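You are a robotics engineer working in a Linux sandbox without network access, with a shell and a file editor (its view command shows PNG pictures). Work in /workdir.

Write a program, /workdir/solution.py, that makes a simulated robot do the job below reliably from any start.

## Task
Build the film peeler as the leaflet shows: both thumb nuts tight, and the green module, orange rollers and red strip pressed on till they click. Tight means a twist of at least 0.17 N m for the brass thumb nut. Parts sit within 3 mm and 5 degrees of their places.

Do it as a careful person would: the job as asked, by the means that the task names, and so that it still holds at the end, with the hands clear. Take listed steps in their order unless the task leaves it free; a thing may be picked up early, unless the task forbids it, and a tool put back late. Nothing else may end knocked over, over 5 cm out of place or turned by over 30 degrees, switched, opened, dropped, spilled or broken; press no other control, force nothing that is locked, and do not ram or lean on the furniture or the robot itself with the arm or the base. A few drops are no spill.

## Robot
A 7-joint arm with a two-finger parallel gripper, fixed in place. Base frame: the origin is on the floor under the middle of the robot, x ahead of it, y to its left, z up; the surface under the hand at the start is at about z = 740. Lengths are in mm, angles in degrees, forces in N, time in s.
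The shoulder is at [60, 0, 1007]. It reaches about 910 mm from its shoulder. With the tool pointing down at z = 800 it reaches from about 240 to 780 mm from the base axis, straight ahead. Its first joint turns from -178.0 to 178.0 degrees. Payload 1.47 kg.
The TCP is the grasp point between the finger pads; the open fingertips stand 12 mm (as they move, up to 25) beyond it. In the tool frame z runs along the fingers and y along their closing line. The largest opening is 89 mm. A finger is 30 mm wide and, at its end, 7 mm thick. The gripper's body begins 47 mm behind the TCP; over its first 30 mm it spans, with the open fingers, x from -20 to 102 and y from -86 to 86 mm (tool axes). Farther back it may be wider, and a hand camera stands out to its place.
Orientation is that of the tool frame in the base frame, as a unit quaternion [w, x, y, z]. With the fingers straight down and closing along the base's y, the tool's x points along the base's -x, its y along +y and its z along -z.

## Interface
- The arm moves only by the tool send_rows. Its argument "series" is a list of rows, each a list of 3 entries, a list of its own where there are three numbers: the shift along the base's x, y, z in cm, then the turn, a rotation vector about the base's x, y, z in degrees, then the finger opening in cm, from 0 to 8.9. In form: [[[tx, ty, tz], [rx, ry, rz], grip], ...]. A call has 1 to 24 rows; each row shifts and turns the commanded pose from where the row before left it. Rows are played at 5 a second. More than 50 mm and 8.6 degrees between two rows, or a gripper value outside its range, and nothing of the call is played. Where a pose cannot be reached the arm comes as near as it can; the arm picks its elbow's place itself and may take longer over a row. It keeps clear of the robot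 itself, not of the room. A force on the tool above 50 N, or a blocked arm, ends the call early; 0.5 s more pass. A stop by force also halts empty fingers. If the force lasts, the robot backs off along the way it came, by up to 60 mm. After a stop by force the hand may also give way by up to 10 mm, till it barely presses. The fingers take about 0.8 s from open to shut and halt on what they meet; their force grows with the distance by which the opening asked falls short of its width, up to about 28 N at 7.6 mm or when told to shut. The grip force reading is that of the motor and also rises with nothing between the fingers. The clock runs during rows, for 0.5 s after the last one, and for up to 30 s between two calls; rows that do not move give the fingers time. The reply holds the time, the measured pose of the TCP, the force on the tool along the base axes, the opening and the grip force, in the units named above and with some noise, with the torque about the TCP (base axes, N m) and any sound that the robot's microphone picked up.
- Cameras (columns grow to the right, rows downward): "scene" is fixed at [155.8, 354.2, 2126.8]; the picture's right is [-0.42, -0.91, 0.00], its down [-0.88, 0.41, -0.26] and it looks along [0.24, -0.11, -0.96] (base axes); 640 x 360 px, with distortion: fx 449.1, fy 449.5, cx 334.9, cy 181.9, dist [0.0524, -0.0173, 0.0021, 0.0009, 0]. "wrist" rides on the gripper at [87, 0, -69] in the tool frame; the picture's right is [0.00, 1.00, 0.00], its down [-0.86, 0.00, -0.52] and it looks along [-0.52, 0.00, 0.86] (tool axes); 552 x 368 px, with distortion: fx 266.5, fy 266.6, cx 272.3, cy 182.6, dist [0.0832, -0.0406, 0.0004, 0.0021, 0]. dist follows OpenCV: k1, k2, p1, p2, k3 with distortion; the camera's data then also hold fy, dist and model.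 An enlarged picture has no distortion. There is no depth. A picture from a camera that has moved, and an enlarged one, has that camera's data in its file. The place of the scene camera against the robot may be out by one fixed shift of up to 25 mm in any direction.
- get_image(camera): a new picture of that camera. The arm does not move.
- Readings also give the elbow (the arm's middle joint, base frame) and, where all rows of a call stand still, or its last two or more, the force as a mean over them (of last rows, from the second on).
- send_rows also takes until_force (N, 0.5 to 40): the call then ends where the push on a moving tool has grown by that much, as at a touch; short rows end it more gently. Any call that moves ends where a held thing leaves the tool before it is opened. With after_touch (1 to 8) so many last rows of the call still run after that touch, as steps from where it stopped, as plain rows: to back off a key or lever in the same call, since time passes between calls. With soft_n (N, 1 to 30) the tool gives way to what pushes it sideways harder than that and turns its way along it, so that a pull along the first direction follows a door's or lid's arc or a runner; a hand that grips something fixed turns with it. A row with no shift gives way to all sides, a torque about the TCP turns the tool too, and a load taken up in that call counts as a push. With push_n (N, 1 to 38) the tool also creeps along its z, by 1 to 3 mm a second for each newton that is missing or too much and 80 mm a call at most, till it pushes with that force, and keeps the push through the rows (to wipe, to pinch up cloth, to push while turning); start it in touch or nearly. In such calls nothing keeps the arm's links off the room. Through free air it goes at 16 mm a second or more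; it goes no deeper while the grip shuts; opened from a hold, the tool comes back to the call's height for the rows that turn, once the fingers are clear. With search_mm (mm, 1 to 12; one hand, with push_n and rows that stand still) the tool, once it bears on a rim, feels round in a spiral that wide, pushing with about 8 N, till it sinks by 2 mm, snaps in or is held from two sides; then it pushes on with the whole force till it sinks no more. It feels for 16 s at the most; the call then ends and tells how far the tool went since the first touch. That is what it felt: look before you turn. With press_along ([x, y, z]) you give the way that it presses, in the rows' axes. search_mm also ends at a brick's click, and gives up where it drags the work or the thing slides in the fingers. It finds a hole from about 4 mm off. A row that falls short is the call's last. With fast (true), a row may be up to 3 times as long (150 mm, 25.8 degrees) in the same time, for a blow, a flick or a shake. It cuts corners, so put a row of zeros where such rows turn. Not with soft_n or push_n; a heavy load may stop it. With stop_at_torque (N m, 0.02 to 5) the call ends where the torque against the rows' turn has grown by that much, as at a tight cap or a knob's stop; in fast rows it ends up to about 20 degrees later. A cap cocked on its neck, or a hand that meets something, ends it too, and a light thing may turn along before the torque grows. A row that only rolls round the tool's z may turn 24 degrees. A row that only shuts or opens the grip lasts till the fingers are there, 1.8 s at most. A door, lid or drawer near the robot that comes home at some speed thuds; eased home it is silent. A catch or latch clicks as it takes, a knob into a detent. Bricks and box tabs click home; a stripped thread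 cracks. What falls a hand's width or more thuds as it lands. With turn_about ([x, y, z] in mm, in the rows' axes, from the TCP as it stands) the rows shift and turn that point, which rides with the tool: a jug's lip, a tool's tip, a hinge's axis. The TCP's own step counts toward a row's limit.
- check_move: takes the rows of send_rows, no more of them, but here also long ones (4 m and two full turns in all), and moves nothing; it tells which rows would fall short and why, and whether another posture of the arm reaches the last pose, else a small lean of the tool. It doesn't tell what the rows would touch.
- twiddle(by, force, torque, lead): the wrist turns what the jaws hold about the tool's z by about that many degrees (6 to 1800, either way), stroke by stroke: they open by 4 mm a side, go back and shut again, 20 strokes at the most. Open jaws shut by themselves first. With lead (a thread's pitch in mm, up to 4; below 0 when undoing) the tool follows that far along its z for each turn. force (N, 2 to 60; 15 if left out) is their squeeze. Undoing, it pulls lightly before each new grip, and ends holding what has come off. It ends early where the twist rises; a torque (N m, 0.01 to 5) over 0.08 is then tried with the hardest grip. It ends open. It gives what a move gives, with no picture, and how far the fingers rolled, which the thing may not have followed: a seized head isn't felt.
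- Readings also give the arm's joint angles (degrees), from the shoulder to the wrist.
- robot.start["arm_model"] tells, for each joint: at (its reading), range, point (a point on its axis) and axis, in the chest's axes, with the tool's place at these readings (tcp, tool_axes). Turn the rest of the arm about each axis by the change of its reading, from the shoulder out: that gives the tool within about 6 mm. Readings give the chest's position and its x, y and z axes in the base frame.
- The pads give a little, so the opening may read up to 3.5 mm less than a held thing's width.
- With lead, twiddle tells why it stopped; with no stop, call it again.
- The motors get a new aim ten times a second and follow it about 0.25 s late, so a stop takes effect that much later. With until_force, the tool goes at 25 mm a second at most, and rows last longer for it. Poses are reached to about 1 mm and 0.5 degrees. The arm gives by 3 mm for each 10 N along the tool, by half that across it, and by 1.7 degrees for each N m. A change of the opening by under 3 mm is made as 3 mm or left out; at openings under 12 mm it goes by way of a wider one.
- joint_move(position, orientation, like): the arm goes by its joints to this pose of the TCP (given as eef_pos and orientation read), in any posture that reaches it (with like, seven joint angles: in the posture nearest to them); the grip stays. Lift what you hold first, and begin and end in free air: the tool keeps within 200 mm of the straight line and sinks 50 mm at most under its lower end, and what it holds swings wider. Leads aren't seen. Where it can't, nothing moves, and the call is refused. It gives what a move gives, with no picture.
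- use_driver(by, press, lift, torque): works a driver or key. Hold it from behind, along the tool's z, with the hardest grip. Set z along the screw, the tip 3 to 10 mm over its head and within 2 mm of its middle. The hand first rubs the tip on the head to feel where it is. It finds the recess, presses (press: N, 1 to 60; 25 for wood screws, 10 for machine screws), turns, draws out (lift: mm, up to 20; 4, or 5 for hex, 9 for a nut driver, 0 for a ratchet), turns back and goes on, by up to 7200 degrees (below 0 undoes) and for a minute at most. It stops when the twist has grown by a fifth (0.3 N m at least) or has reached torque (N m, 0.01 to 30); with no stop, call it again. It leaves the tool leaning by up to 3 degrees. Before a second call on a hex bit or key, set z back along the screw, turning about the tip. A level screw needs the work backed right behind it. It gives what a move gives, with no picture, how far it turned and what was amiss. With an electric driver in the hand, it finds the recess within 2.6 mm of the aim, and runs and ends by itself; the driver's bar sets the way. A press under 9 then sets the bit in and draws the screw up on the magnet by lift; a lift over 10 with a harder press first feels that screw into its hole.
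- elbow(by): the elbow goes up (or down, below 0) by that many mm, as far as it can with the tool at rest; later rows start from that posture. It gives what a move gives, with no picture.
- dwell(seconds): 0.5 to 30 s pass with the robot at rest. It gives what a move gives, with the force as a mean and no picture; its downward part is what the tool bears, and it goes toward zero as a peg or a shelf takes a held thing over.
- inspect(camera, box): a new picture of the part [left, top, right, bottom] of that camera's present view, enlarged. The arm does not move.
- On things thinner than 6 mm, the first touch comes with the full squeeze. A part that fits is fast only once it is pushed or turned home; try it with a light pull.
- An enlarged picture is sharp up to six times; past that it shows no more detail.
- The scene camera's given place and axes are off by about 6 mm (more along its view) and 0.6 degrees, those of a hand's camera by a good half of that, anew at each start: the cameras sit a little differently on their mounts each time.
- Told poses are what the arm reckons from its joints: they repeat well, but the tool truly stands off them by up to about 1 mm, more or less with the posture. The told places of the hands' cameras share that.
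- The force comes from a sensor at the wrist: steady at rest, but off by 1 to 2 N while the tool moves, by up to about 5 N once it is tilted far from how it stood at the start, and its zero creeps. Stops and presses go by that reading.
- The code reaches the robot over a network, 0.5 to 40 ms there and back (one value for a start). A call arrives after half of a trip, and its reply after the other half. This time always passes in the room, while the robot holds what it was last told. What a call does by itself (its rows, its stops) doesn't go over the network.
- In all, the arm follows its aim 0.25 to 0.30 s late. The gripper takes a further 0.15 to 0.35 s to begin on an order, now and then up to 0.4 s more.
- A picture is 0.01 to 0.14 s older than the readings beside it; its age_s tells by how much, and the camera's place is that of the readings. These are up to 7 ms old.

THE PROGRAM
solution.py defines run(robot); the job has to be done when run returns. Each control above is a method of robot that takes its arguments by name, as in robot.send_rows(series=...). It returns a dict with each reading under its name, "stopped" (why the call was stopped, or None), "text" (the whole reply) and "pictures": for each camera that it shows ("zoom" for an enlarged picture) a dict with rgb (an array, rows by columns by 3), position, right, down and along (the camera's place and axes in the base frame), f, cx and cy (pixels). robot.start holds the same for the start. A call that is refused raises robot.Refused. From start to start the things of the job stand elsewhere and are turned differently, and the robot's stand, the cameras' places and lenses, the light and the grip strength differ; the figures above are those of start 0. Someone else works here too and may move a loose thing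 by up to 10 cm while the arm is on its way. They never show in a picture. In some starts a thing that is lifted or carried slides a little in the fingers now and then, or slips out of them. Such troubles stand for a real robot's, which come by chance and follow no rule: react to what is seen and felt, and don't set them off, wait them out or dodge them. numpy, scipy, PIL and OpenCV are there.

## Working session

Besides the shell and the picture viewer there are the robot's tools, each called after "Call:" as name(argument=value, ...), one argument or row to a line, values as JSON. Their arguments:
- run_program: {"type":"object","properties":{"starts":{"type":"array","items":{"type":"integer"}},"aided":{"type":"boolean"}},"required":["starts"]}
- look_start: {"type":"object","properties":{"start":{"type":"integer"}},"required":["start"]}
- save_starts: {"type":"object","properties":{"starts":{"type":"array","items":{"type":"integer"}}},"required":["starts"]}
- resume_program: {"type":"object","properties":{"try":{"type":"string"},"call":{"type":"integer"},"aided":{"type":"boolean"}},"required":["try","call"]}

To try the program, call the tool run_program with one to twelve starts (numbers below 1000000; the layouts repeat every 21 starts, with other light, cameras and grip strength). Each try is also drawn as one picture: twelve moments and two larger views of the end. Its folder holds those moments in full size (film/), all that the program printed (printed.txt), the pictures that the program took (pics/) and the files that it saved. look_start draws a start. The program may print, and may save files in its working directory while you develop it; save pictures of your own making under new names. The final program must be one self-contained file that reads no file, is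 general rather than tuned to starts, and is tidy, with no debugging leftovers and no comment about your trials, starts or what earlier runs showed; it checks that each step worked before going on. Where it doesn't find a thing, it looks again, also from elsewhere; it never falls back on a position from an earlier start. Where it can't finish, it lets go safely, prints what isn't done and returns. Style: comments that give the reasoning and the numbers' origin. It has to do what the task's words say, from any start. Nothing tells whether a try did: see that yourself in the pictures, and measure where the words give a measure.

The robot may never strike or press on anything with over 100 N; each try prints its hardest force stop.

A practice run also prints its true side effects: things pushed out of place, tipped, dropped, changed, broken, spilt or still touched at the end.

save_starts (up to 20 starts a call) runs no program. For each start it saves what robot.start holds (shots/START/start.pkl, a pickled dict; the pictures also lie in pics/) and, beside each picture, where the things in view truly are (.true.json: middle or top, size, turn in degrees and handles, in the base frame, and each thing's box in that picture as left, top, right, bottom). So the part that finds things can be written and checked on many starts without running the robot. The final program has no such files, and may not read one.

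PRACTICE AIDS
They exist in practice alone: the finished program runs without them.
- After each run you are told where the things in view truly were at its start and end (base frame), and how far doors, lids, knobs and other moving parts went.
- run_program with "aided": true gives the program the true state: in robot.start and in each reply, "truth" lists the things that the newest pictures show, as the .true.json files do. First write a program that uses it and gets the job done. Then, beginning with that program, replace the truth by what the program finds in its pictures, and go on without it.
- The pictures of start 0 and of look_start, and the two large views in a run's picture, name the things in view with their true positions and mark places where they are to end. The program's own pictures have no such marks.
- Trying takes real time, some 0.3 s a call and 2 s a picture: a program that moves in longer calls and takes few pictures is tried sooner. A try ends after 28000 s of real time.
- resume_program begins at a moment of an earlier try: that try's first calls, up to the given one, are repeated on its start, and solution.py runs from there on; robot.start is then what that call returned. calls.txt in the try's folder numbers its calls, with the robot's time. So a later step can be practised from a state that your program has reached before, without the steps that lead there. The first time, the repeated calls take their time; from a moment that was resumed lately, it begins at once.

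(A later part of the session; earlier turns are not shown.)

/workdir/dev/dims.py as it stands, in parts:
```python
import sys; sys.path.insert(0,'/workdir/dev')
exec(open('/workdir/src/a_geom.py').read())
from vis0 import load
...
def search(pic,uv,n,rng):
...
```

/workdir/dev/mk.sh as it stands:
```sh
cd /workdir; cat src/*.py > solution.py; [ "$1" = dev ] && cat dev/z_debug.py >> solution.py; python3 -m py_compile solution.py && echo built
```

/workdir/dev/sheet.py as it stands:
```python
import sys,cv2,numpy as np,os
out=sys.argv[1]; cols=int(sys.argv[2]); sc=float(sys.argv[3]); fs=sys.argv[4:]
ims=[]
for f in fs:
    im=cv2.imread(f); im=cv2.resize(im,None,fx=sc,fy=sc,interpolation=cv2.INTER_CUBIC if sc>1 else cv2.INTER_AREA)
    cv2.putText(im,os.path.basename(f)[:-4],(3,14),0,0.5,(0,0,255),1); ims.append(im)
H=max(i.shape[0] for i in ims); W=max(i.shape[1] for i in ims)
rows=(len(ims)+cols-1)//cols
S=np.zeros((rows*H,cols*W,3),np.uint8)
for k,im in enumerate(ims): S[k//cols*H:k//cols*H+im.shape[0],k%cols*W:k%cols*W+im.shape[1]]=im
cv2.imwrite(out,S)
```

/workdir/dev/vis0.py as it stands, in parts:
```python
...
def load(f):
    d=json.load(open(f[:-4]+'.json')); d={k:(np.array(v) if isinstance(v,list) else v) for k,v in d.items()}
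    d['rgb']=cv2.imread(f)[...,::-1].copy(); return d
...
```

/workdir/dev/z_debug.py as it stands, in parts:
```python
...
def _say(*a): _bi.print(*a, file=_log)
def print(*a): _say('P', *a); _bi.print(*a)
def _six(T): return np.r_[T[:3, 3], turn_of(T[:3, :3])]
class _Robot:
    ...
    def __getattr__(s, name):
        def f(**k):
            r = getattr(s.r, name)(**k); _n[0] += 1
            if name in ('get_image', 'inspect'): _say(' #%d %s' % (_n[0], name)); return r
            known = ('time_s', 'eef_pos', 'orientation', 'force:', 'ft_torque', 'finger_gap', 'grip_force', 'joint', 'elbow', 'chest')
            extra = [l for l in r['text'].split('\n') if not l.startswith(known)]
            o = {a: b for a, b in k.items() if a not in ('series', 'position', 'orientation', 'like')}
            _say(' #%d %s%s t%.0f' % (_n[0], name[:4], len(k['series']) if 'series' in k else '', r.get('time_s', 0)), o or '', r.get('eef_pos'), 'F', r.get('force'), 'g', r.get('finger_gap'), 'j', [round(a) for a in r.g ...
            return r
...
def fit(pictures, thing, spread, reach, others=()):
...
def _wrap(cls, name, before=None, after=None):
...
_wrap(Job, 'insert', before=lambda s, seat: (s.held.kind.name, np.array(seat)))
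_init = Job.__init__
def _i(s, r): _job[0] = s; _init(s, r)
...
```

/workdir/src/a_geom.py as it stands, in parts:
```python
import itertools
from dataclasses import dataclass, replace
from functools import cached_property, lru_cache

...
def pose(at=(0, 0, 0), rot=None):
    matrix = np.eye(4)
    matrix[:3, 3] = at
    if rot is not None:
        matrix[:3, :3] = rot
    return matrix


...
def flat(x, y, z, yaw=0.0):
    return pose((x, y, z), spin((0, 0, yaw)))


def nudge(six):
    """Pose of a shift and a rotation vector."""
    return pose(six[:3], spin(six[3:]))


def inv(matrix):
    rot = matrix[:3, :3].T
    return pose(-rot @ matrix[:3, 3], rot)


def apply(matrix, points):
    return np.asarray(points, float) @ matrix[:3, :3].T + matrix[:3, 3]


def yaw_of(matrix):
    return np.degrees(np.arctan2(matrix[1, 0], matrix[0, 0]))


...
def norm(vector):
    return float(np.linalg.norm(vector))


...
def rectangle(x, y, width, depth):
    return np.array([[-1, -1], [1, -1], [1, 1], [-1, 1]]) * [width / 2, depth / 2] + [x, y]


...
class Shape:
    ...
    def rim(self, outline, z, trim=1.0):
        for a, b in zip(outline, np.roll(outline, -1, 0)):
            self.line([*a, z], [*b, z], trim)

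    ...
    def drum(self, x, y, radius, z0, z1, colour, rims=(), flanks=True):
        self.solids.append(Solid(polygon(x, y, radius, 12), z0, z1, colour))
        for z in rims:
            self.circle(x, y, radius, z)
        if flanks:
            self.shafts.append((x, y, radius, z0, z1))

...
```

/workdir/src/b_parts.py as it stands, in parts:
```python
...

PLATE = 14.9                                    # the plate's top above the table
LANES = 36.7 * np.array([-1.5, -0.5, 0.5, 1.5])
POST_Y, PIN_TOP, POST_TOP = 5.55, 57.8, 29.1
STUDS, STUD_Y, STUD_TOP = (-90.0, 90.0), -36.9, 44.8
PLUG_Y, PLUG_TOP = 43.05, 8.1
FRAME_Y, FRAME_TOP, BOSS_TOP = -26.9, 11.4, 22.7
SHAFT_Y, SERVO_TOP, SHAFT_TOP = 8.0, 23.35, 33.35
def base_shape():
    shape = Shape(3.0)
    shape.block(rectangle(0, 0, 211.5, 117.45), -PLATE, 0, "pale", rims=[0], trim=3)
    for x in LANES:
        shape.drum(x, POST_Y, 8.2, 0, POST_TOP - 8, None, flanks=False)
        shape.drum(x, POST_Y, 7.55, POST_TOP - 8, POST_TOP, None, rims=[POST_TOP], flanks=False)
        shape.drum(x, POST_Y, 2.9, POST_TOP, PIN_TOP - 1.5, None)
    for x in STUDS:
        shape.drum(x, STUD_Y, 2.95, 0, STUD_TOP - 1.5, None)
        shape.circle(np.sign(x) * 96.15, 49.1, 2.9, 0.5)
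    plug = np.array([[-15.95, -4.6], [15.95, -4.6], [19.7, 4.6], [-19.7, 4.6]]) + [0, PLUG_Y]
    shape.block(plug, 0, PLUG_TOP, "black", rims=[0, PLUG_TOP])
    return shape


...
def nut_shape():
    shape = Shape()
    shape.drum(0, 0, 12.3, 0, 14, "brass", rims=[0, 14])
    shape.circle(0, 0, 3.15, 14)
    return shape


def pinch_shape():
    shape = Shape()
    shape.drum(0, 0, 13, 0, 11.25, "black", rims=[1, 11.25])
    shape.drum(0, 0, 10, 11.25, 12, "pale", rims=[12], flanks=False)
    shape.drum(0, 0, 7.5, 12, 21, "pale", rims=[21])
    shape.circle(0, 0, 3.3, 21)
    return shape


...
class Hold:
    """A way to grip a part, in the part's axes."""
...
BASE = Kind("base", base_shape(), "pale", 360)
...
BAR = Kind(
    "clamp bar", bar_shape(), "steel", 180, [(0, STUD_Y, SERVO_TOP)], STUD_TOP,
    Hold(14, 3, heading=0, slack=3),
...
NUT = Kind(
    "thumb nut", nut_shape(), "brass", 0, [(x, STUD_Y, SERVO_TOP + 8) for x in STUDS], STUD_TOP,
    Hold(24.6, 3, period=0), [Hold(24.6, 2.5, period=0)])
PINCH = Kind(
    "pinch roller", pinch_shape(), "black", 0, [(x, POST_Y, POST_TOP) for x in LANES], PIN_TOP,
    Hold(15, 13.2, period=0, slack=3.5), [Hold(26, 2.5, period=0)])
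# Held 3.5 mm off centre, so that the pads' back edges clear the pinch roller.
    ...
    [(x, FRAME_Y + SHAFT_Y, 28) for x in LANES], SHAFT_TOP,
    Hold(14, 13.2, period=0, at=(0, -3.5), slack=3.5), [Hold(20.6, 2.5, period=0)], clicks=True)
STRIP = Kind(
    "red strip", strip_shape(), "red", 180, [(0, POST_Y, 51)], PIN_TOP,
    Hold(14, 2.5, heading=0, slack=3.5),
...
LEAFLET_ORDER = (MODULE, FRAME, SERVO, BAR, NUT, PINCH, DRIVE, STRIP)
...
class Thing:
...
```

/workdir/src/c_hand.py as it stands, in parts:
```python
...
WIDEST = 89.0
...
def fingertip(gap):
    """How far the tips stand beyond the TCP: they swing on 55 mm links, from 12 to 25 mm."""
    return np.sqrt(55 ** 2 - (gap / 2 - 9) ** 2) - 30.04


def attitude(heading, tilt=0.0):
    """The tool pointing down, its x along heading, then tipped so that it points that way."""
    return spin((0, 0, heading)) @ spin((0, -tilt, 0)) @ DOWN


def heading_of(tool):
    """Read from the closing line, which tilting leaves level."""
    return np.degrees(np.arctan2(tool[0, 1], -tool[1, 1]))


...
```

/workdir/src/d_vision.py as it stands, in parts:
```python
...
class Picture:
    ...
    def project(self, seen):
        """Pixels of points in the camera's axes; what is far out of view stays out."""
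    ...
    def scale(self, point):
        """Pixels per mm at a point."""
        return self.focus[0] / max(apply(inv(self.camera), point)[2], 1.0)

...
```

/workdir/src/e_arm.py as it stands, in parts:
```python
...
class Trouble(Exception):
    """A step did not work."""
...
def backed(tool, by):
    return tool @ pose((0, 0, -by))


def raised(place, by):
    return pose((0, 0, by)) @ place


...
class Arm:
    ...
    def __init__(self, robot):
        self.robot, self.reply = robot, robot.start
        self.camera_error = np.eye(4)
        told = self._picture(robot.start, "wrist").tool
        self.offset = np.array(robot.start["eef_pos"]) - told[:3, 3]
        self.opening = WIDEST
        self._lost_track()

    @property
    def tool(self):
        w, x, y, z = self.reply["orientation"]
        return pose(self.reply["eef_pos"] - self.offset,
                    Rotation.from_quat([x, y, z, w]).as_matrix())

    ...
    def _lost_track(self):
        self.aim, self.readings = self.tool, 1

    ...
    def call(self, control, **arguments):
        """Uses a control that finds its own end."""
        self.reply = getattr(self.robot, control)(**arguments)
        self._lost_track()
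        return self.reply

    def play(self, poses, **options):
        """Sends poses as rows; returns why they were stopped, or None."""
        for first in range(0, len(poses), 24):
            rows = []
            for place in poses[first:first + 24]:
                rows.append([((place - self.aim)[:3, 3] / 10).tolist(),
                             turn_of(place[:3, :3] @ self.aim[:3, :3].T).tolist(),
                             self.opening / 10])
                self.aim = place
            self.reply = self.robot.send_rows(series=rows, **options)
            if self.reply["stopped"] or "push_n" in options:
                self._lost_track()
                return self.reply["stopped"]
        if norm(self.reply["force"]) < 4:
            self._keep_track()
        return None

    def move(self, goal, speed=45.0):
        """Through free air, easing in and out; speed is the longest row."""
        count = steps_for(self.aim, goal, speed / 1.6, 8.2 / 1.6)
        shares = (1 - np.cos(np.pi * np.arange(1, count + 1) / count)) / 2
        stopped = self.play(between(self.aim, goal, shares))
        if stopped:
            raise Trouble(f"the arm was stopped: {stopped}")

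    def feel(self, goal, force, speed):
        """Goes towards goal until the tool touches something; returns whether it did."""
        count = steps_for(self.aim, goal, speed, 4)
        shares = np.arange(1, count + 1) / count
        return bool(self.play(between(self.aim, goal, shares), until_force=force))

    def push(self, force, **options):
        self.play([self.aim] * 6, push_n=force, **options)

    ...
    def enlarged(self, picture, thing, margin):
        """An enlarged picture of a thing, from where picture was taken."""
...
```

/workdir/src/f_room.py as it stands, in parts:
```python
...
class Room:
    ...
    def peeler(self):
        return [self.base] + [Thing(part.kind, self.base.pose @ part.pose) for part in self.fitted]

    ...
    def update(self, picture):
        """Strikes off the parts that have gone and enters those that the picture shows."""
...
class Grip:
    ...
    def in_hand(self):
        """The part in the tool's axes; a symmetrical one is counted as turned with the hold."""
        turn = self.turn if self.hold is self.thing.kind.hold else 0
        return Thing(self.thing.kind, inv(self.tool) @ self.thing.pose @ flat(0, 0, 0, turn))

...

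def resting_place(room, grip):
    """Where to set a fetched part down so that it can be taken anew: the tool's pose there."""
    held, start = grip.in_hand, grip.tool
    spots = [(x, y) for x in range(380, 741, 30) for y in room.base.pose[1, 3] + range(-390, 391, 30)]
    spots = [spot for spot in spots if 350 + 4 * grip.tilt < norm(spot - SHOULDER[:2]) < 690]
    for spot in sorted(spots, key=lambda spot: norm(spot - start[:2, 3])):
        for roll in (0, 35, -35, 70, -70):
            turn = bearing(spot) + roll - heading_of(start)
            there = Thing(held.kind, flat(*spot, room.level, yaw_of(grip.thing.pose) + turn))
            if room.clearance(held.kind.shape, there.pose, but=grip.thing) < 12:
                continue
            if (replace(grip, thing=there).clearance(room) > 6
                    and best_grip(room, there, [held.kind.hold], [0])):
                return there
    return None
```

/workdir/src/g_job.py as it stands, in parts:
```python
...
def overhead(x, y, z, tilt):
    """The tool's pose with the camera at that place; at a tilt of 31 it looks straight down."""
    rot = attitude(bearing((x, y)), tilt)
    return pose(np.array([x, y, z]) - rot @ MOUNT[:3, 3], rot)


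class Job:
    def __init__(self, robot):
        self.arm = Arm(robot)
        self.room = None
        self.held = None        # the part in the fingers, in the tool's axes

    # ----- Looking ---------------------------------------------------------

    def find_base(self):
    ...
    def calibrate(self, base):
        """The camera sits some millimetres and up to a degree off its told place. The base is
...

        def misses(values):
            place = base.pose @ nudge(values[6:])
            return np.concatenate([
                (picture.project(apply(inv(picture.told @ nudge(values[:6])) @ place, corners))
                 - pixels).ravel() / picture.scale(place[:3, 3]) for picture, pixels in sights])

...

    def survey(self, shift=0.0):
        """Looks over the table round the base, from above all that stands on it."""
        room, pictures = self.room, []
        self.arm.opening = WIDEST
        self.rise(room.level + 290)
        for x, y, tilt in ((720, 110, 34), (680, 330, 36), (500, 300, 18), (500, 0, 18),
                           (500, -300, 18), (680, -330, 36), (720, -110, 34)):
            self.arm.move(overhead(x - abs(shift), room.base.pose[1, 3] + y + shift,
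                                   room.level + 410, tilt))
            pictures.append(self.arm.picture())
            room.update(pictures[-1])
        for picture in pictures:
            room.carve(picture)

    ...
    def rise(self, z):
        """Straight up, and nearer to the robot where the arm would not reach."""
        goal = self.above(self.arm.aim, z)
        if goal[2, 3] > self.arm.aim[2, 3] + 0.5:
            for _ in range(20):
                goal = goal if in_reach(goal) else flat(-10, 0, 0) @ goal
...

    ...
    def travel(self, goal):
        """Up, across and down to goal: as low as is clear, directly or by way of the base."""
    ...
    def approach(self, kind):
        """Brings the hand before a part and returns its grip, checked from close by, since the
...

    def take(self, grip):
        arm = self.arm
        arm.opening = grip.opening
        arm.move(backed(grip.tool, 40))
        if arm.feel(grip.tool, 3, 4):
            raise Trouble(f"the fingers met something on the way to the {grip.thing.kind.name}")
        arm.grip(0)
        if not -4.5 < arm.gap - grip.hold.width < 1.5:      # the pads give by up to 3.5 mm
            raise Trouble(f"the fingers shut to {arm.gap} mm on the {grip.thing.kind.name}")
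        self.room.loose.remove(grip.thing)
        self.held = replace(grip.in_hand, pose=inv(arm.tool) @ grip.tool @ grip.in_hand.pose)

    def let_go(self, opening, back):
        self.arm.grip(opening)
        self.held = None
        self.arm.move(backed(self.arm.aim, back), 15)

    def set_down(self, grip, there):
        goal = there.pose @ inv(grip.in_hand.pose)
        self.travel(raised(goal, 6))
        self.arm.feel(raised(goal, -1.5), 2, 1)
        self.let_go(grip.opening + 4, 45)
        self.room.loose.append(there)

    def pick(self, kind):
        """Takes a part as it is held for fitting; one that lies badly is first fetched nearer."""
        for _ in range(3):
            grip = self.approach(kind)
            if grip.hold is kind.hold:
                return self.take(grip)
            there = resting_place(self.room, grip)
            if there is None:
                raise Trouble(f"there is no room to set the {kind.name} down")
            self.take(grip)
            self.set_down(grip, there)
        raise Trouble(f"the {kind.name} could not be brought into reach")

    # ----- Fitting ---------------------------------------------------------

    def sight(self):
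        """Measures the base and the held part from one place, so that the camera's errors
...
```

```bash
cd /workdir; cat > dev/lg.sh <<'E'
# lg.sh RUN FROM TO : compact log between call numbers
awk -v a=$2 -v b=$3 '/^ #/{n=substr($1,2)+0} n>=a&&n<=b' /workdir/runs/$1/log.txt | grep -v 'get_image\|inspect' | sed -e "s/ \[\"stopped in row.*//; s/the force on the tool changed by as much.*/touch/; s/\['mean force[^']*'\]//; s/'until_force'/uf/; s/STOP stopped in/STOP/" | cut -c1-${4:-260}
E
L=runs/011_start0/log.txt; grep -A2 '^INSERT' $L | grep INSERT | wc -l; awk '/^INSERT/{k=0} /fit/{k++; if(k<=2)print}' $L | cut -c1-90 | tail -30; grep 'twid' $L | grep '#' | sed 's/ j \[[^]]*\]//; s/{[^}]*}//' | cut -c1-600 | head -7; grep push_n $L | sed 's/ j \[[^]]*\]//' | cut -c1-520 | sed -n '1,3p;7,8p'; sh dev/lg.sh 011_start0 438 450
```

```text
15
  fit green module [ 0.69 -1.07 -1.12 -3.41 -0.24  0.26] score 0.73
  fit base [-0.17  0.28  0.49 -0.03  0.01 -0.01] score 0.90
  fit frame [ 0.08  0.53 -0.01  0.73  0.09 -0.14] score 0.93
  fit base [ 0.41 -0.18 -0.34  0.01 -0.   -0.06] score 0.92
  fit servo [ 0.66  0.23 -0.09  0.72 -0.36  0.85] score 0.71
  fit base [-0.02 -0.1   0.02  0.01  0.01  0.01] score 0.94
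  fit servo [ 0.78  0.33  0.25  0.8  -0.85  1.07] score 0.73
  fit base [-0.07 -0.18 -0.19  0.02 -0.01 -0.02] score 0.95
  fit servo [ 1.28  0.71 -0.07  0.91 -0.86  1.57] score 0.72
  fit base [-0.09  0.29  0.21  0.02  0.03  0.01] score 0.95
  fit servo [ 0.27 -0.19  0.11  0.78  0.11  1.08] score 0.74
  fit base [ 0.29  0.12 -0.25  0.02  0.01  0.03] score 0.95
  fit clamp bar [ 0.73 -0.27  3.43  0.52 -2.26 -0.38] score 0.76
  fit base [-0.26 -0.11  0.2  -0.02 -0.01 -0.  ] score 0.96
  fit thumb nut [ 0.43 -0.2  -0.64 -0.04 -0.32  0.  ] score 0.59
  fit base [-0.11 -0.44 -0.03  0.    0.01 -0.1 ] score 0.96
  fit thumb nut [ 0.75 -0.37 -0.66  0.2  -0.56 -0.  ] score 0.75
  fit base [ 0.06  0.79 -0.05  0.   -0.01  0.26] score 0.96
  fit pinch roller [ 0.81 -1.41 -1.64 -1.32 -0.53 -0.  ] score 0.88
  fit base [-0.28 -0.98  0.15 -0.    0.   -0.36] score 0.94
  fit pinch roller [ 0.19 -1.78 -1.81 -1.13 -0.51 -0.  ] score 0.88
  fit base [ 0.21  0.   -0.04  0.   -0.01  0.05] score 0.95
  fit pinch roller [ 0.61 -1.22 -1.74 -1.12 -0.62 -0.  ] score 0.84
  fit base [-0.42  0.3   0.1   0.   -0.   -0.01] score 0.93
  fit pinch roller [ 0.41 -1.27 -1.57 -0.88 -0.48  0.  ] score 0.90
  fit base [ 0.27  0.21 -0.27  0.   -0.   -0.02] score 0.89
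  fit orange roller [ 0.5   0.39 -0.2   0.1  -0.95  0.  ] score 0.84
  fit base [ 0.16 -0.42  0.12 -0.   -0.   -0.06] score 0.93
  fit orange roller [ 0.    0.06 -0.26  0.15  0.55 -0.  ] score 0.83
  fit base [ 0.02 -0.02 -0.06  0.    0.    0.01] score 0.97
 #269 twid t463  [509.6, 309.2, 823.1] F [0.2, 0.4, 0.2] g 37.5  ['mean force: [0.0, 0.32, 0.04]', 'fingers rolled: 1010.0', 'strokes: 7']
 #270 twid t526  [510.3, 310.3, 822.1] F [0.0, 0.2, 0.3] g 37.5  ['mean force: [0.21, 0.38, 0.03]', 'fingers rolled: 950.0', 'strokes: 6']
 #271 twid t563  [510.1, 309.7, 820.1] F [0.1, 0.3, 0.3] g 36.5 STOP the twist at the wrist rose to the torque asked for ['mean force: [0.0, 0.53, 0.29]', 'fingers rolled: 299.0', 'strokes: 4', 'stopped: the twist at the wrist rose to the torque asked for']
 #272 twid t574  [510.1, 310.0, 820.0] F [0.0, 0.3, 0.4] g 37.5 STOP the twist at the wrist rose to the torque asked for ['mean force: [-0.06, 0.34, 0.43]', 'fingers rolled: 1.0', 'strokes: 2', 'stopped: the twist at the wrist rose to the torque asked for']
 #273 twid t587  [510.0, 310.6, 819.9] F [-0.1, 0.2, 0.3] g 37.5 STOP the twist at the wrist rose to the torque asked for ['mean force: [-0.06, 0.26, 0.34]', 'fingers rolled: 1.0', 'strokes: 2', 'stopped: the twist at the wrist rose to the torque asked for']
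 #274 twid t600  [510.1, 310.9, 819.9] F [-0.2, 0.2, 0.5] g 37.5 STOP the twist at the wrist rose to the torque asked for ['mean force: [-0.16, 0.2, 0.48]', 'fingers rolled: 1.0', 'strokes: 2', 'stopped: the twist at the wrist rose to the torque asked for']
 #310 twid t710  [510.1, 130.2, 822.5] F [-0.2, 0.3, 0.3] g 37.5  ['mean force: [-0.17, 0.41, 0.33]', 'fingers rolled: 1040.0', 'strokes: 7']
 #66 send6 t102 {'push_n': 30, 'search_mm': 2} [588.7, 220.0, 781.5] F [-0.1, -0.6, 0.4] g 50.0 STOP stopped in row 6: it sank and bears again, or is held from two sides; the commanded pose is now the measured one ['mean force: [-4.58, -1.94, 11.06]', 'the tool went since the first touch: [-0.4, -0.2, -7.7]', 'heard: snap', 'stopped in row 6: it sank and bears again, or is held from two sides; the commanded pose is now the measured one']
 #234 send6 t358 {'push_n': 8, 'search_mm': 2} [509.8, 219.8, 809.2] F [-3.1, 5.1, 6.3] g 14.0  ['mean force: [-3.82, 1.0, 7.17]', 'the tool went since the first touch: [-0.3, -0.4, 0.0]']
 #337 send6 t884 {'push_n': 8, 'search_mm': 2} [551.6, 274.9, 821.4] F [-0.6, 0.3, 0.5] g 14.8 STOP stopped in row 6: it sank and bears again, or is held from two sides; the commanded pose is now the measured one ['mean force: [-1.73, -0.62, 3.57]', 'the tool went since the first touch: [-0.6, -0.2, -25.9]', 'stopped in row 6: it sank and bears again, or is held from two sides; the commanded pose is now the measured one']
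 #418 send6 t992 {'push_n': 30, 'search_mm': 2} [524.3, 275.1, 821.5] F [-0.7, 0.8, 1.2] g 13.5 STOP stopped in row 6: it sank and bears again, or is held from two sides; the commanded pose is now the measured one ['mean force: [-3.23, -1.13, 8.97]', 'the tool went since the first touch: [-0.5, -0.4, -3.9]', 'heard: snap', 'stopped in row 6: it sank and bears again, or is held from two sides; the commanded pose is now the measured one']
 #437 send6 t1031 {'push_n': 30, 'search_mm': 2} [524.8, 239.1, 822.4] F [-1.3, 2.0, 7.4] g 13.5  ['mean force: [-1.68, -0.73, 8.03]', 'the tool went since the first touch: [0.4, -0.2, -0.1]']
 #438 send2 t1033  [524.7, 239.0, 822.6] F [-0.4, 0.5, 0.2] g 20.5 j [22, 21, 6, 115, -3, 44, 30]  
 #439 send5 t1035  [523.6, 237.1, 862.9] F [-0.2, 0.5, 0.0] g 20.5 j [22, 17, 6, 113, -3, 50, 30]  
  fit orange roller [-0.04  1.32  3.15 -0.33  0.06 -0.  ] score 0.84
P    seen [-0.04  1.32  3.14] 0.84
choose -> roller(306,-80,739 y92 l0 s0.95) w14 at(0, -3.5) tilt0 roll5
 #442 send14 t1038  [301.1, -81.7, 874.0] F [-0.1, 0.8, 0.0] g 20.5 j [-4, -39, -15, 166, -12, 53, 4]  
 #443 send1 t1039  [301.4, -81.5, 874.1] F [-0.2, 0.8, 0.1] g 20.5 j [-4, -39, -15, 166, -12, 53, 4]  
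  fit orange roller [0.14 0.31 0.   0.   0.   0.  ] score 0.88
TAKE roller(306,-81,739 y168 l0 s0.88) w14 at(0, -3.5) tilt0 roll6
 #446 send3 t1040  [301.6, -81.7, 815.1] F [-0.3, 0.4, 0.3] g 20.5 j [-4, -28, -18, 170, -13, 37, 3]  
 #447 send10 t1043 {uf: 3} [302.2, -81.8, 776.9] F [-0.5, 0.3, 0.7] g 20.5 j [-4, -17, -19, 172, -13, 25, 2] STOP row 10: touch
P not done: the fingers met something on the way to the orange roller
real 1573 cpu 36
```

```bash
cd /workdir/runs/011_start0; sh ../../dev/lg.sh 011_start0 432 436; F=$(python3 - <<'E'
import glob,pickle
o=[];seen=set()
for f in sorted(glob.glob('fit_*.pkl')):
    d=pickle.load(open(f,'rb'))
    if d['reach']==5 and d['kind'] not in seen: seen.add(d['kind']); o.append(f[:-3]+'jpg')
print(*o)
E
); python3 ../../dev/sheet.py ../../pics/s.png 3 1.15 $F $(ls fit_*base.jpg | tail -2)
```

```text
 #432 send2 t1011  [524.1, 238.8, 832.2] F [-0.5, 0.4, 0.0] g 13.5 j [22, 20, 6, 115, -3, 46, 29]  
  fit orange roller [ 0.    0.06 -0.26  0.15  0.55 -0.  ] score 0.83
  fit base [ 0.02 -0.02 -0.06  0.    0.    0.01] score 0.97
 #435 send1 t1012  [524.2, 238.8, 828.6] F [-0.1, 0.4, 0.0] g 13.5 j [22, 21, 6, 114, -3, 46, 30]  
 #436 send8 t1014 {uf: 3} [524.1, 239.2, 822.6] F [0.0, 0.5, 0.5] g 13.5 j [22, 21, 6, 115, -3, 45, 30] STOP row 8: touch
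P    lowered True 1.77 [0.0, 0.5, 0.5]
```

View /workdir/pics/s.png

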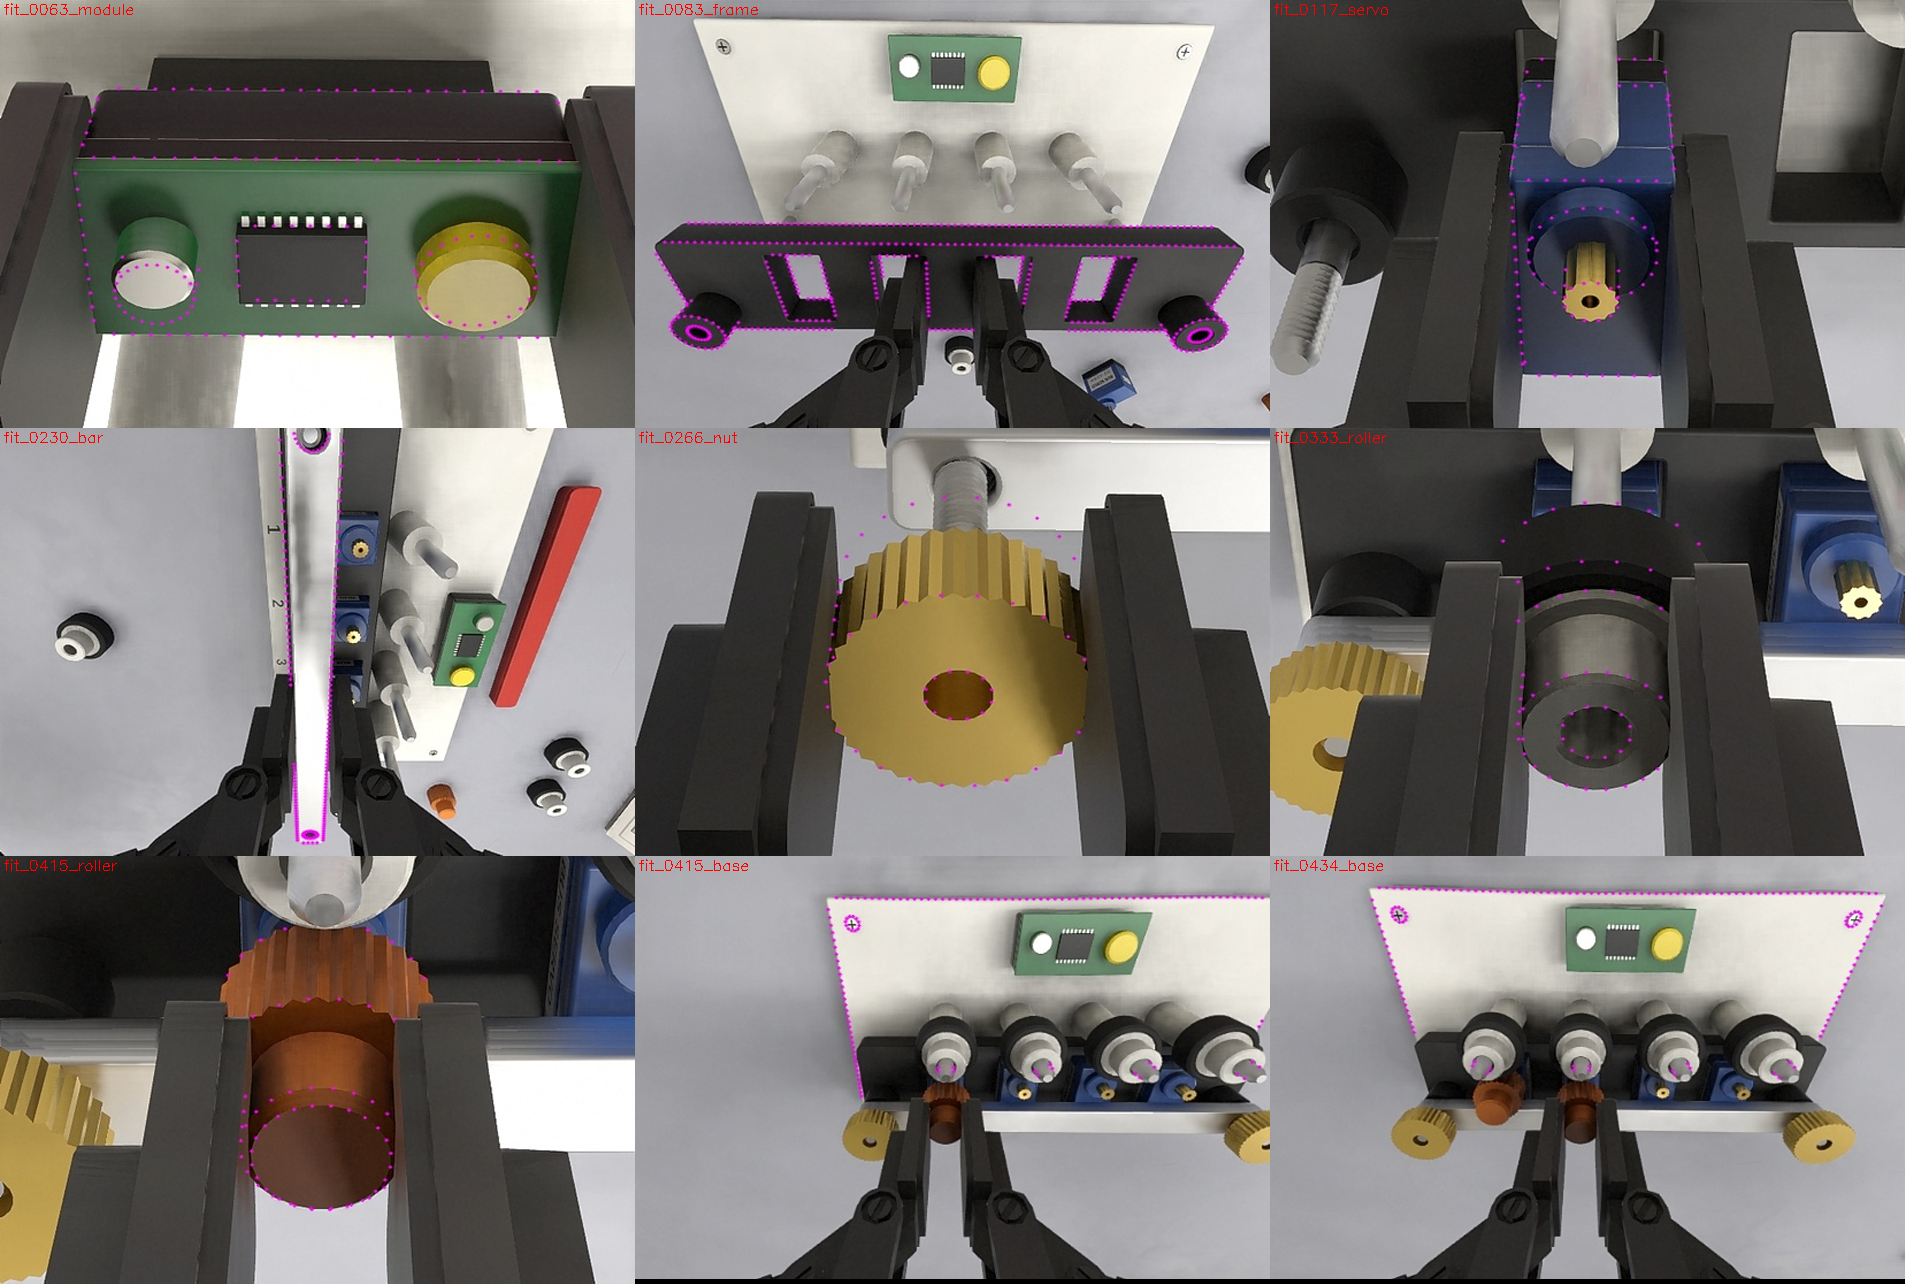

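```bash
cd /workdir
python3 - <<'E'
import re
s=open('src/b_parts.py').read()
s=s.replace("PLATE = 14.9 ","PLATE = 16.0 ").replace("5.55, 57.8, 29.1","5.55, 56.7, 28.0").replace("-36.9, 44.8","-36.9, 43.7").replace("43.05, 8.1","43.05, 7.0")
s=s.replace('''-PLATE, 0, "pale", rims=[0], trim=3)''','''-PLATE, 0, "pale")
    shape.rim(rectangle(0, 0, 211.5, 117.45), -1.15, trim=3)        # the edge is rounded''')
s=s.replace('rectangle(0, 0, 211.5, 117.45), -PLATE, 0, "pale")','rectangle(0, 0, 210, 116), -PLATE, -1, "pale")')
s=s.replace("49.1, 2.9, 0.5)","49.1, 2.9, -0.5)").replace('"black", rims=[0, PLUG_TOP])','"black", rims=[PLUG_TOP])')
s=s.replace('''shape.drum(0, 0, 12.3, 0, 14, "brass", rims=[0, 14])''','''shape.drum(0, 0, 8, 0, 4.5, None, flanks=False)
    shape.drum(0, 0, 12.3, 4.5, 14, "brass", rims=[4.5, 14])''')
s=s.replace('''shape.drum(0, 0, 7.5, 12, 21, "pale", rims=[21])''','''shape.drum(0, 0, 7.5, 12, 20, "pale", rims=[20])''')
s=s.replace("(0, STUD_Y, SERVO_TOP)]","(0, STUD_Y, 24)]").replace("SERVO_TOP + 8)","32)").replace("Hold(24.6, 3, period=0), [Hold(24.6, 2.5","Hold(24.6, 4, period=0), [Hold(24.6, 3")
s=s.replace("Hold(15, 13.2","Hold(15, 13.6").replace("Hold(14, 13.2","Hold(14, 13.6").replace("POST_Y, 51)","POST_Y, 50)")
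open('src/b_parts.py','w').write(s)

s=open('src/e_arm.py').read()
s=s.replace('''        self.opening = WIDEST
        self._lost_track()
''','''        self.opening = WIDEST
        self.clicks = 0                         # how many have been heard
        self._lost_track()
''')
s=s.replace('''            self.reply = self.robot.send_rows(series=rows, **options)
''','''            self.reply = self.robot.send_rows(series=rows, **options)
            self.clicks += bool(re.search("heard.*(snap|click)", self.reply["text"]))
''')
open('src/e_arm.py','w').write(s)
s=open('src/a_geom.py').read()
s=s.replace("import itertools\n","import itertools\nimport re\n")
open('src/a_geom.py','w').write(s)

s=open('src/g_job.py').read()
a=s.index("        def misses(values):"); b=s.index("    def survey(")
s=s[:a]+'''        def misses(values, plate):
            place = base.pose @ nudge(values[6:])
            return np.concatenate([
                (picture.project(apply(inv(picture.told @ nudge(values[:6])) @ place, corners))
                 - pixels).ravel() / picture.scale(place[:3, 3]) for picture, pixels in sights]
                + [[30 * (place[2, 3] - z) for z in plate]])

        def solve(*plate):
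            values = least_squares(misses, np.zeros(12), args=(plate,)).x
            return nudge(values[:6]), Thing(BASE, base.pose @ nudge(values[6:]))

        self.arm.camera_error, base = solve(self.feel_plate(solve()[1]))
        return base

    def feel_plate(self, base):
        """The plate's height by a light touch on its bare back corner: pictures tell depth worst,
        and the fingertips have to be right to a millimetre."""
        spot = base.pose @ pose((-62, 38, fingertip(0)), attitude(90))
        self.arm.opening = 0
        self.arm.move(raised(spot, 80))
        self.arm.move(raised(spot, 5))
        if not self.arm.feel(raised(spot, -4), 2, 0.7):
            raise Trouble("the base is not felt where it is seen")
        height = self.arm.tool[2, 3] - fingertip(0)
        self.arm.move(raised(spot, 80))
        return height

'''+s[b:]
s=s.replace('''        self.held = None        # the part in the fingers, in the tool's axes
''','''        self.held = None        # the part in the fingers, in the tool's axes
        self.grip = None        # how it was taken
''')
a=s.index("    def take(")
s=s[:a]+'''    def take(self, grip):
        arm, kind = self.arm, grip.thing.kind
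        arm.opening = grip.opening
        arm.move(backed(grip.tool, 30))
        if arm.feel(grip.tool, 3, 4):
            if norm((arm.tool - grip.tool)[:3, 3]) > 2.5:
                raise Trouble(f"the fingers met something on the way to the {kind.name}")
            arm.move(raised(arm.aim, 1))
        arm.grip(0)
        if not -3.5 < arm.gap - grip.hold.width < 1.5:      # the pads give by up to 3.5 mm
            raise Trouble(f"the fingers shut to {arm.gap} mm on the {kind.name}")
        self.room.loose.remove(grip.thing)
        place = inv(arm.tool) @ grip.tool @ grip.in_hand.pose
        place[1, 3] = grip.in_hand.pose[1, 3]               # the fingers centre it between them
        self.held, self.grip = Thing(kind, place), grip

    def let_go(self, opening):
        self.held = None
        self.arm.grip(opening)
        self.arm.move(backed(self.arm.aim, 45), 20)

    def set_down(self, there):
        goal = there.pose @ inv(self.held.pose)
        self.travel(raised(goal, 8))
        self.arm.feel(raised(goal, -2), 2, 1)
        self.let_go(self.grip.opening + 4)
        self.room.loose.append(there)

    def pick(self, kind):
        """Takes a part as it is held for fitting; one that lies badly is first fetched nearer."""
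        for _ in range(3):
            grip = self.approach(kind)
            if grip.hold is kind.hold:
                return self.take(grip)
            there = resting_place(self.room, grip, grip.tool)
            self.take(grip)
            self.set_down(there)
        raise Trouble(f"the {kind.name} could not be brought into reach")

    # ----- Fitting ---------------------------------------------------------

    def sight(self):
        """Measures the base and the held part from one place, so that the camera's errors
        cancel; the part may have slid in the fingers."""
        room, picture = self.room, self.arm.picture()
        expected = Thing(self.held.kind, picture.tool @ self.held.pose)
        zoom = self.arm.enlarged(picture, expected, 7)
        turn = bool(expected.kind.period)
        part = fit([zoom], expected, (3, 3, 0, 0, 0, turn), 5, room.peeler)
        if norm((part.pose - expected.pose)[:3, 3]) > 1.8 or part.score < 0.55:
            part = fit([zoom], expected, (3, 3, 3, 4, 4, turn), 6, room.peeler)
            print("   slid", (inv(expected.pose) @ part.pose)[:3, 3])
        base = fit([picture], room.base, (2, 2, 0.3, 0, 0, 1), 2.5, room.peeler[1:] + [part])
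        if part.score < 0.4 or base.score < 0.4:
            raise Trouble(f"the {part.kind.name} is not to be made out over its place")
        room.base = base
        self.held = Thing(part.kind, inv(zoom.tool) @ part.pose)

    def height(self, seat):
        """How far the held part still is above its seat."""
        return (inv(self.room.base.pose @ seat) @ self.arm.tool @ self.held.pose)[2, 3]

    def lower(self, seat):
        """Lowers the held part on to its seat; where it lands on a rim, it feels for the hole."""
        arm, kind = self.arm, self.held.kind
        mouth = kind.mouth - seat[2, 3]

        def tool_at(height):
            return self.room.base.pose @ raised(seat, height) @ inv(self.held.pose)

        self.travel(tool_at(mouth + 7))
        for _ in range(3):
            self.sight()
            arm.move(tool_at(mouth + 2))
            if not arm.feel(tool_at(max(mouth - 6, -1.5)), 3, 1) and mouth > 5:
                arm.feel(tool_at(-1.5), 4, 2)
            print("   lowered", round(self.height(seat), 2))
            home = mouth if kind is NUT else 2
            for radius in (2, 3):
                if self.height(seat) > home:
                    arm.push(30 if kind.clicks else 8, search_mm=radius)
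                    print("   searched", round(self.height(seat), 2))
            if self.height(seat) <= home:
                return
            arm.move(raised(arm.aim, mouth + 7 - self.height(seat)), 10)
        raise Trouble(f"the {kind.name} does not go down on to its place")

    def press(self, clicks):
        """Pushes the held part home, no harder than it takes to click."""
        for force in (12, 20, 30, 36):
            if self.arm.clicks > clicks:
                return
            self.arm.feel(raised(self.arm.aim, -3 - force / 2.5), force, 1)
        if self.arm.clicks == clicks:
            raise Trouble(f"the {self.held.kind.name} does not click")

    def tighten(self, seat):
        for _ in range(6):
            reply = self.arm.call("twiddle", by=1800, force=15, torque=0.24, lead=2.0)
            print("   twiddled", round(self.height(seat), 2))
            if reply["stopped"]:
                break

    def insert(self, place):
        arm, room, kind = self.arm, self.room, self.held.kind
        now = yaw_of(inv(room.base.pose) @ arm.tool @ self.held.pose)
        seat = flat(*place, 180 * (kind.period == 180 and abs(now) > 90))
        clicks = arm.clicks
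        self.lower(seat)
        if kind.clicks:
            self.press(clicks)
        if kind is NUT:
            self.tighten(seat)
        print("   home", round(self.height(seat), 2))
        self.let_go(max(self.grip.opening, arm.gap))
        picture = arm.picture()
        expected = Thing(kind, room.base.pose @ seat)
        seen = fit([arm.enlarged(picture, expected, 8)], expected,
                   (1, 1, 5, 2, 2, 2 * bool(kind.period)), 4, room.peeler)
        room.fitted.append(Thing(kind, seat))

    # ----- The whole -------------------------------------------------------

    def recover(self):
        """After a step that failed: puts aside what is still held, and looks at the table."""
        arm, room = self.arm, self.room
        if self.held and abs(arm.gap - self.grip.hold.width) < 3.5 and arm.opening == 0:
            self.set_down(resting_place(room, self.grip, arm.tool))
        else:
            self.let_go(max(arm.gap + 6, arm.opening))
        spot = arm.tool[:3, 3]
        arm.opening = WIDEST
        self.rise(room.level + 200)
        arm.move(overhead(*spot[:2], room.level + 330, 25))
        room.update(arm.picture())

    def build(self):
        base, tint = self.find_base()
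        self.room = Room(self.calibrate(base), tint)
        self.survey()
        for kind in LEAFLET_ORDER:
            for place in kind.seats:
                for attempt in range(4):
                    try:
                        self.pick(kind)
                        self.insert(place)
                        break
                    except Trouble as trouble:
                        print(trouble)
                        if attempt == 3 or "to be seen" in str(trouble):
                            raise
                        self.recover()
        self.rise(self.room.level + 200)


def run(robot):
    try:
        Job(robot).build()
    except Trouble as trouble:
        print("not done:", trouble)
'''
s=s.replace('print("   ','note("   ')
open('src/g_job.py','w').write(s)
s=open('src/f_room.py').read()
s=s.replace('''def resting_place(room, grip):
    """Where to set a fetched part down so that it can be taken anew: the tool's pose there."""
    held, start = grip.in_hand, grip.tool
''','''def resting_place(room, grip, start):
    """The nearest place to the tool's pose start where a part can be set down and taken anew."""
    held = grip.in_hand
''').replace("roll - heading_of(start)","roll - heading_of(grip.tool)").replace('''                return there
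    return None''','''                return there
    raise Trouble(f"there is no room to set the {held.kind.name} down")''')
open('src/f_room.py','w').write(s)
s=open('dev/z_debug.py').read()
s=s.replace("def _six(T)","def note(*a): _say('N', *a)\ndef _six(T)")
s=s.replace("_init = Job","""_wrap(Job, 'feel_plate', before=lambda s, b: (_six(b.pose),), after=lambda s, r: r)
def _scene(s):
    r = s.arm.robot; sc = r.start['pictures']['scene']; d = s.arm.tool[:3, 3] * [1, 1, 0] + [0, 0, 750] - sc['position']
    u = int(np.clip(sc['cx'] + sc['f'] * (d @ sc['right']) / (d @ sc['along']), 80, 560)); v = int(np.clip(sc['cy'] + sc['f'] * (d @ sc['down']) / (d @ sc['along']), 45, 315))
    r.get_image(camera='wrist'); return ''
_wrap(Job, 'recover', before=_scene)
_init = Job""")
s=s.replace("""extra = [l for l in r['text'].split('\\n') if not l.startswith(known)]""","""extra = [l for l in r['text'].split('\\n') if not l.startswith(known + ('stopped', 'mean force'))]""")
s=s.replace("""('STOP ' + r['stopped'])""","""('STOP ' + r['stopped'].replace('stopped in ', '').replace('the force on the tool changed by as much as was asked', 'touch').split('; the commanded')[0])""")
open('dev/z_debug.py','w').write(s)
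E
sh dev/mk.sh dev; awk '/ j \[/{sub(/.* j \[/,""); split($0,a,/[,\]]/); for(i=1;i<=7;i++){v=a[i]+0; if(v>mx[i])mx[i]=v; if(v<mn[i])mn[i]=v}} END{for(i=1;i<=7;i++)printf "%d..%d ",mn[i],mx[i]; print ""}' runs/011_start0/log.txt
```

```text
built
-88..75 -39..94 -46..114 0..172 -144..30 0..84 -114..176 
```

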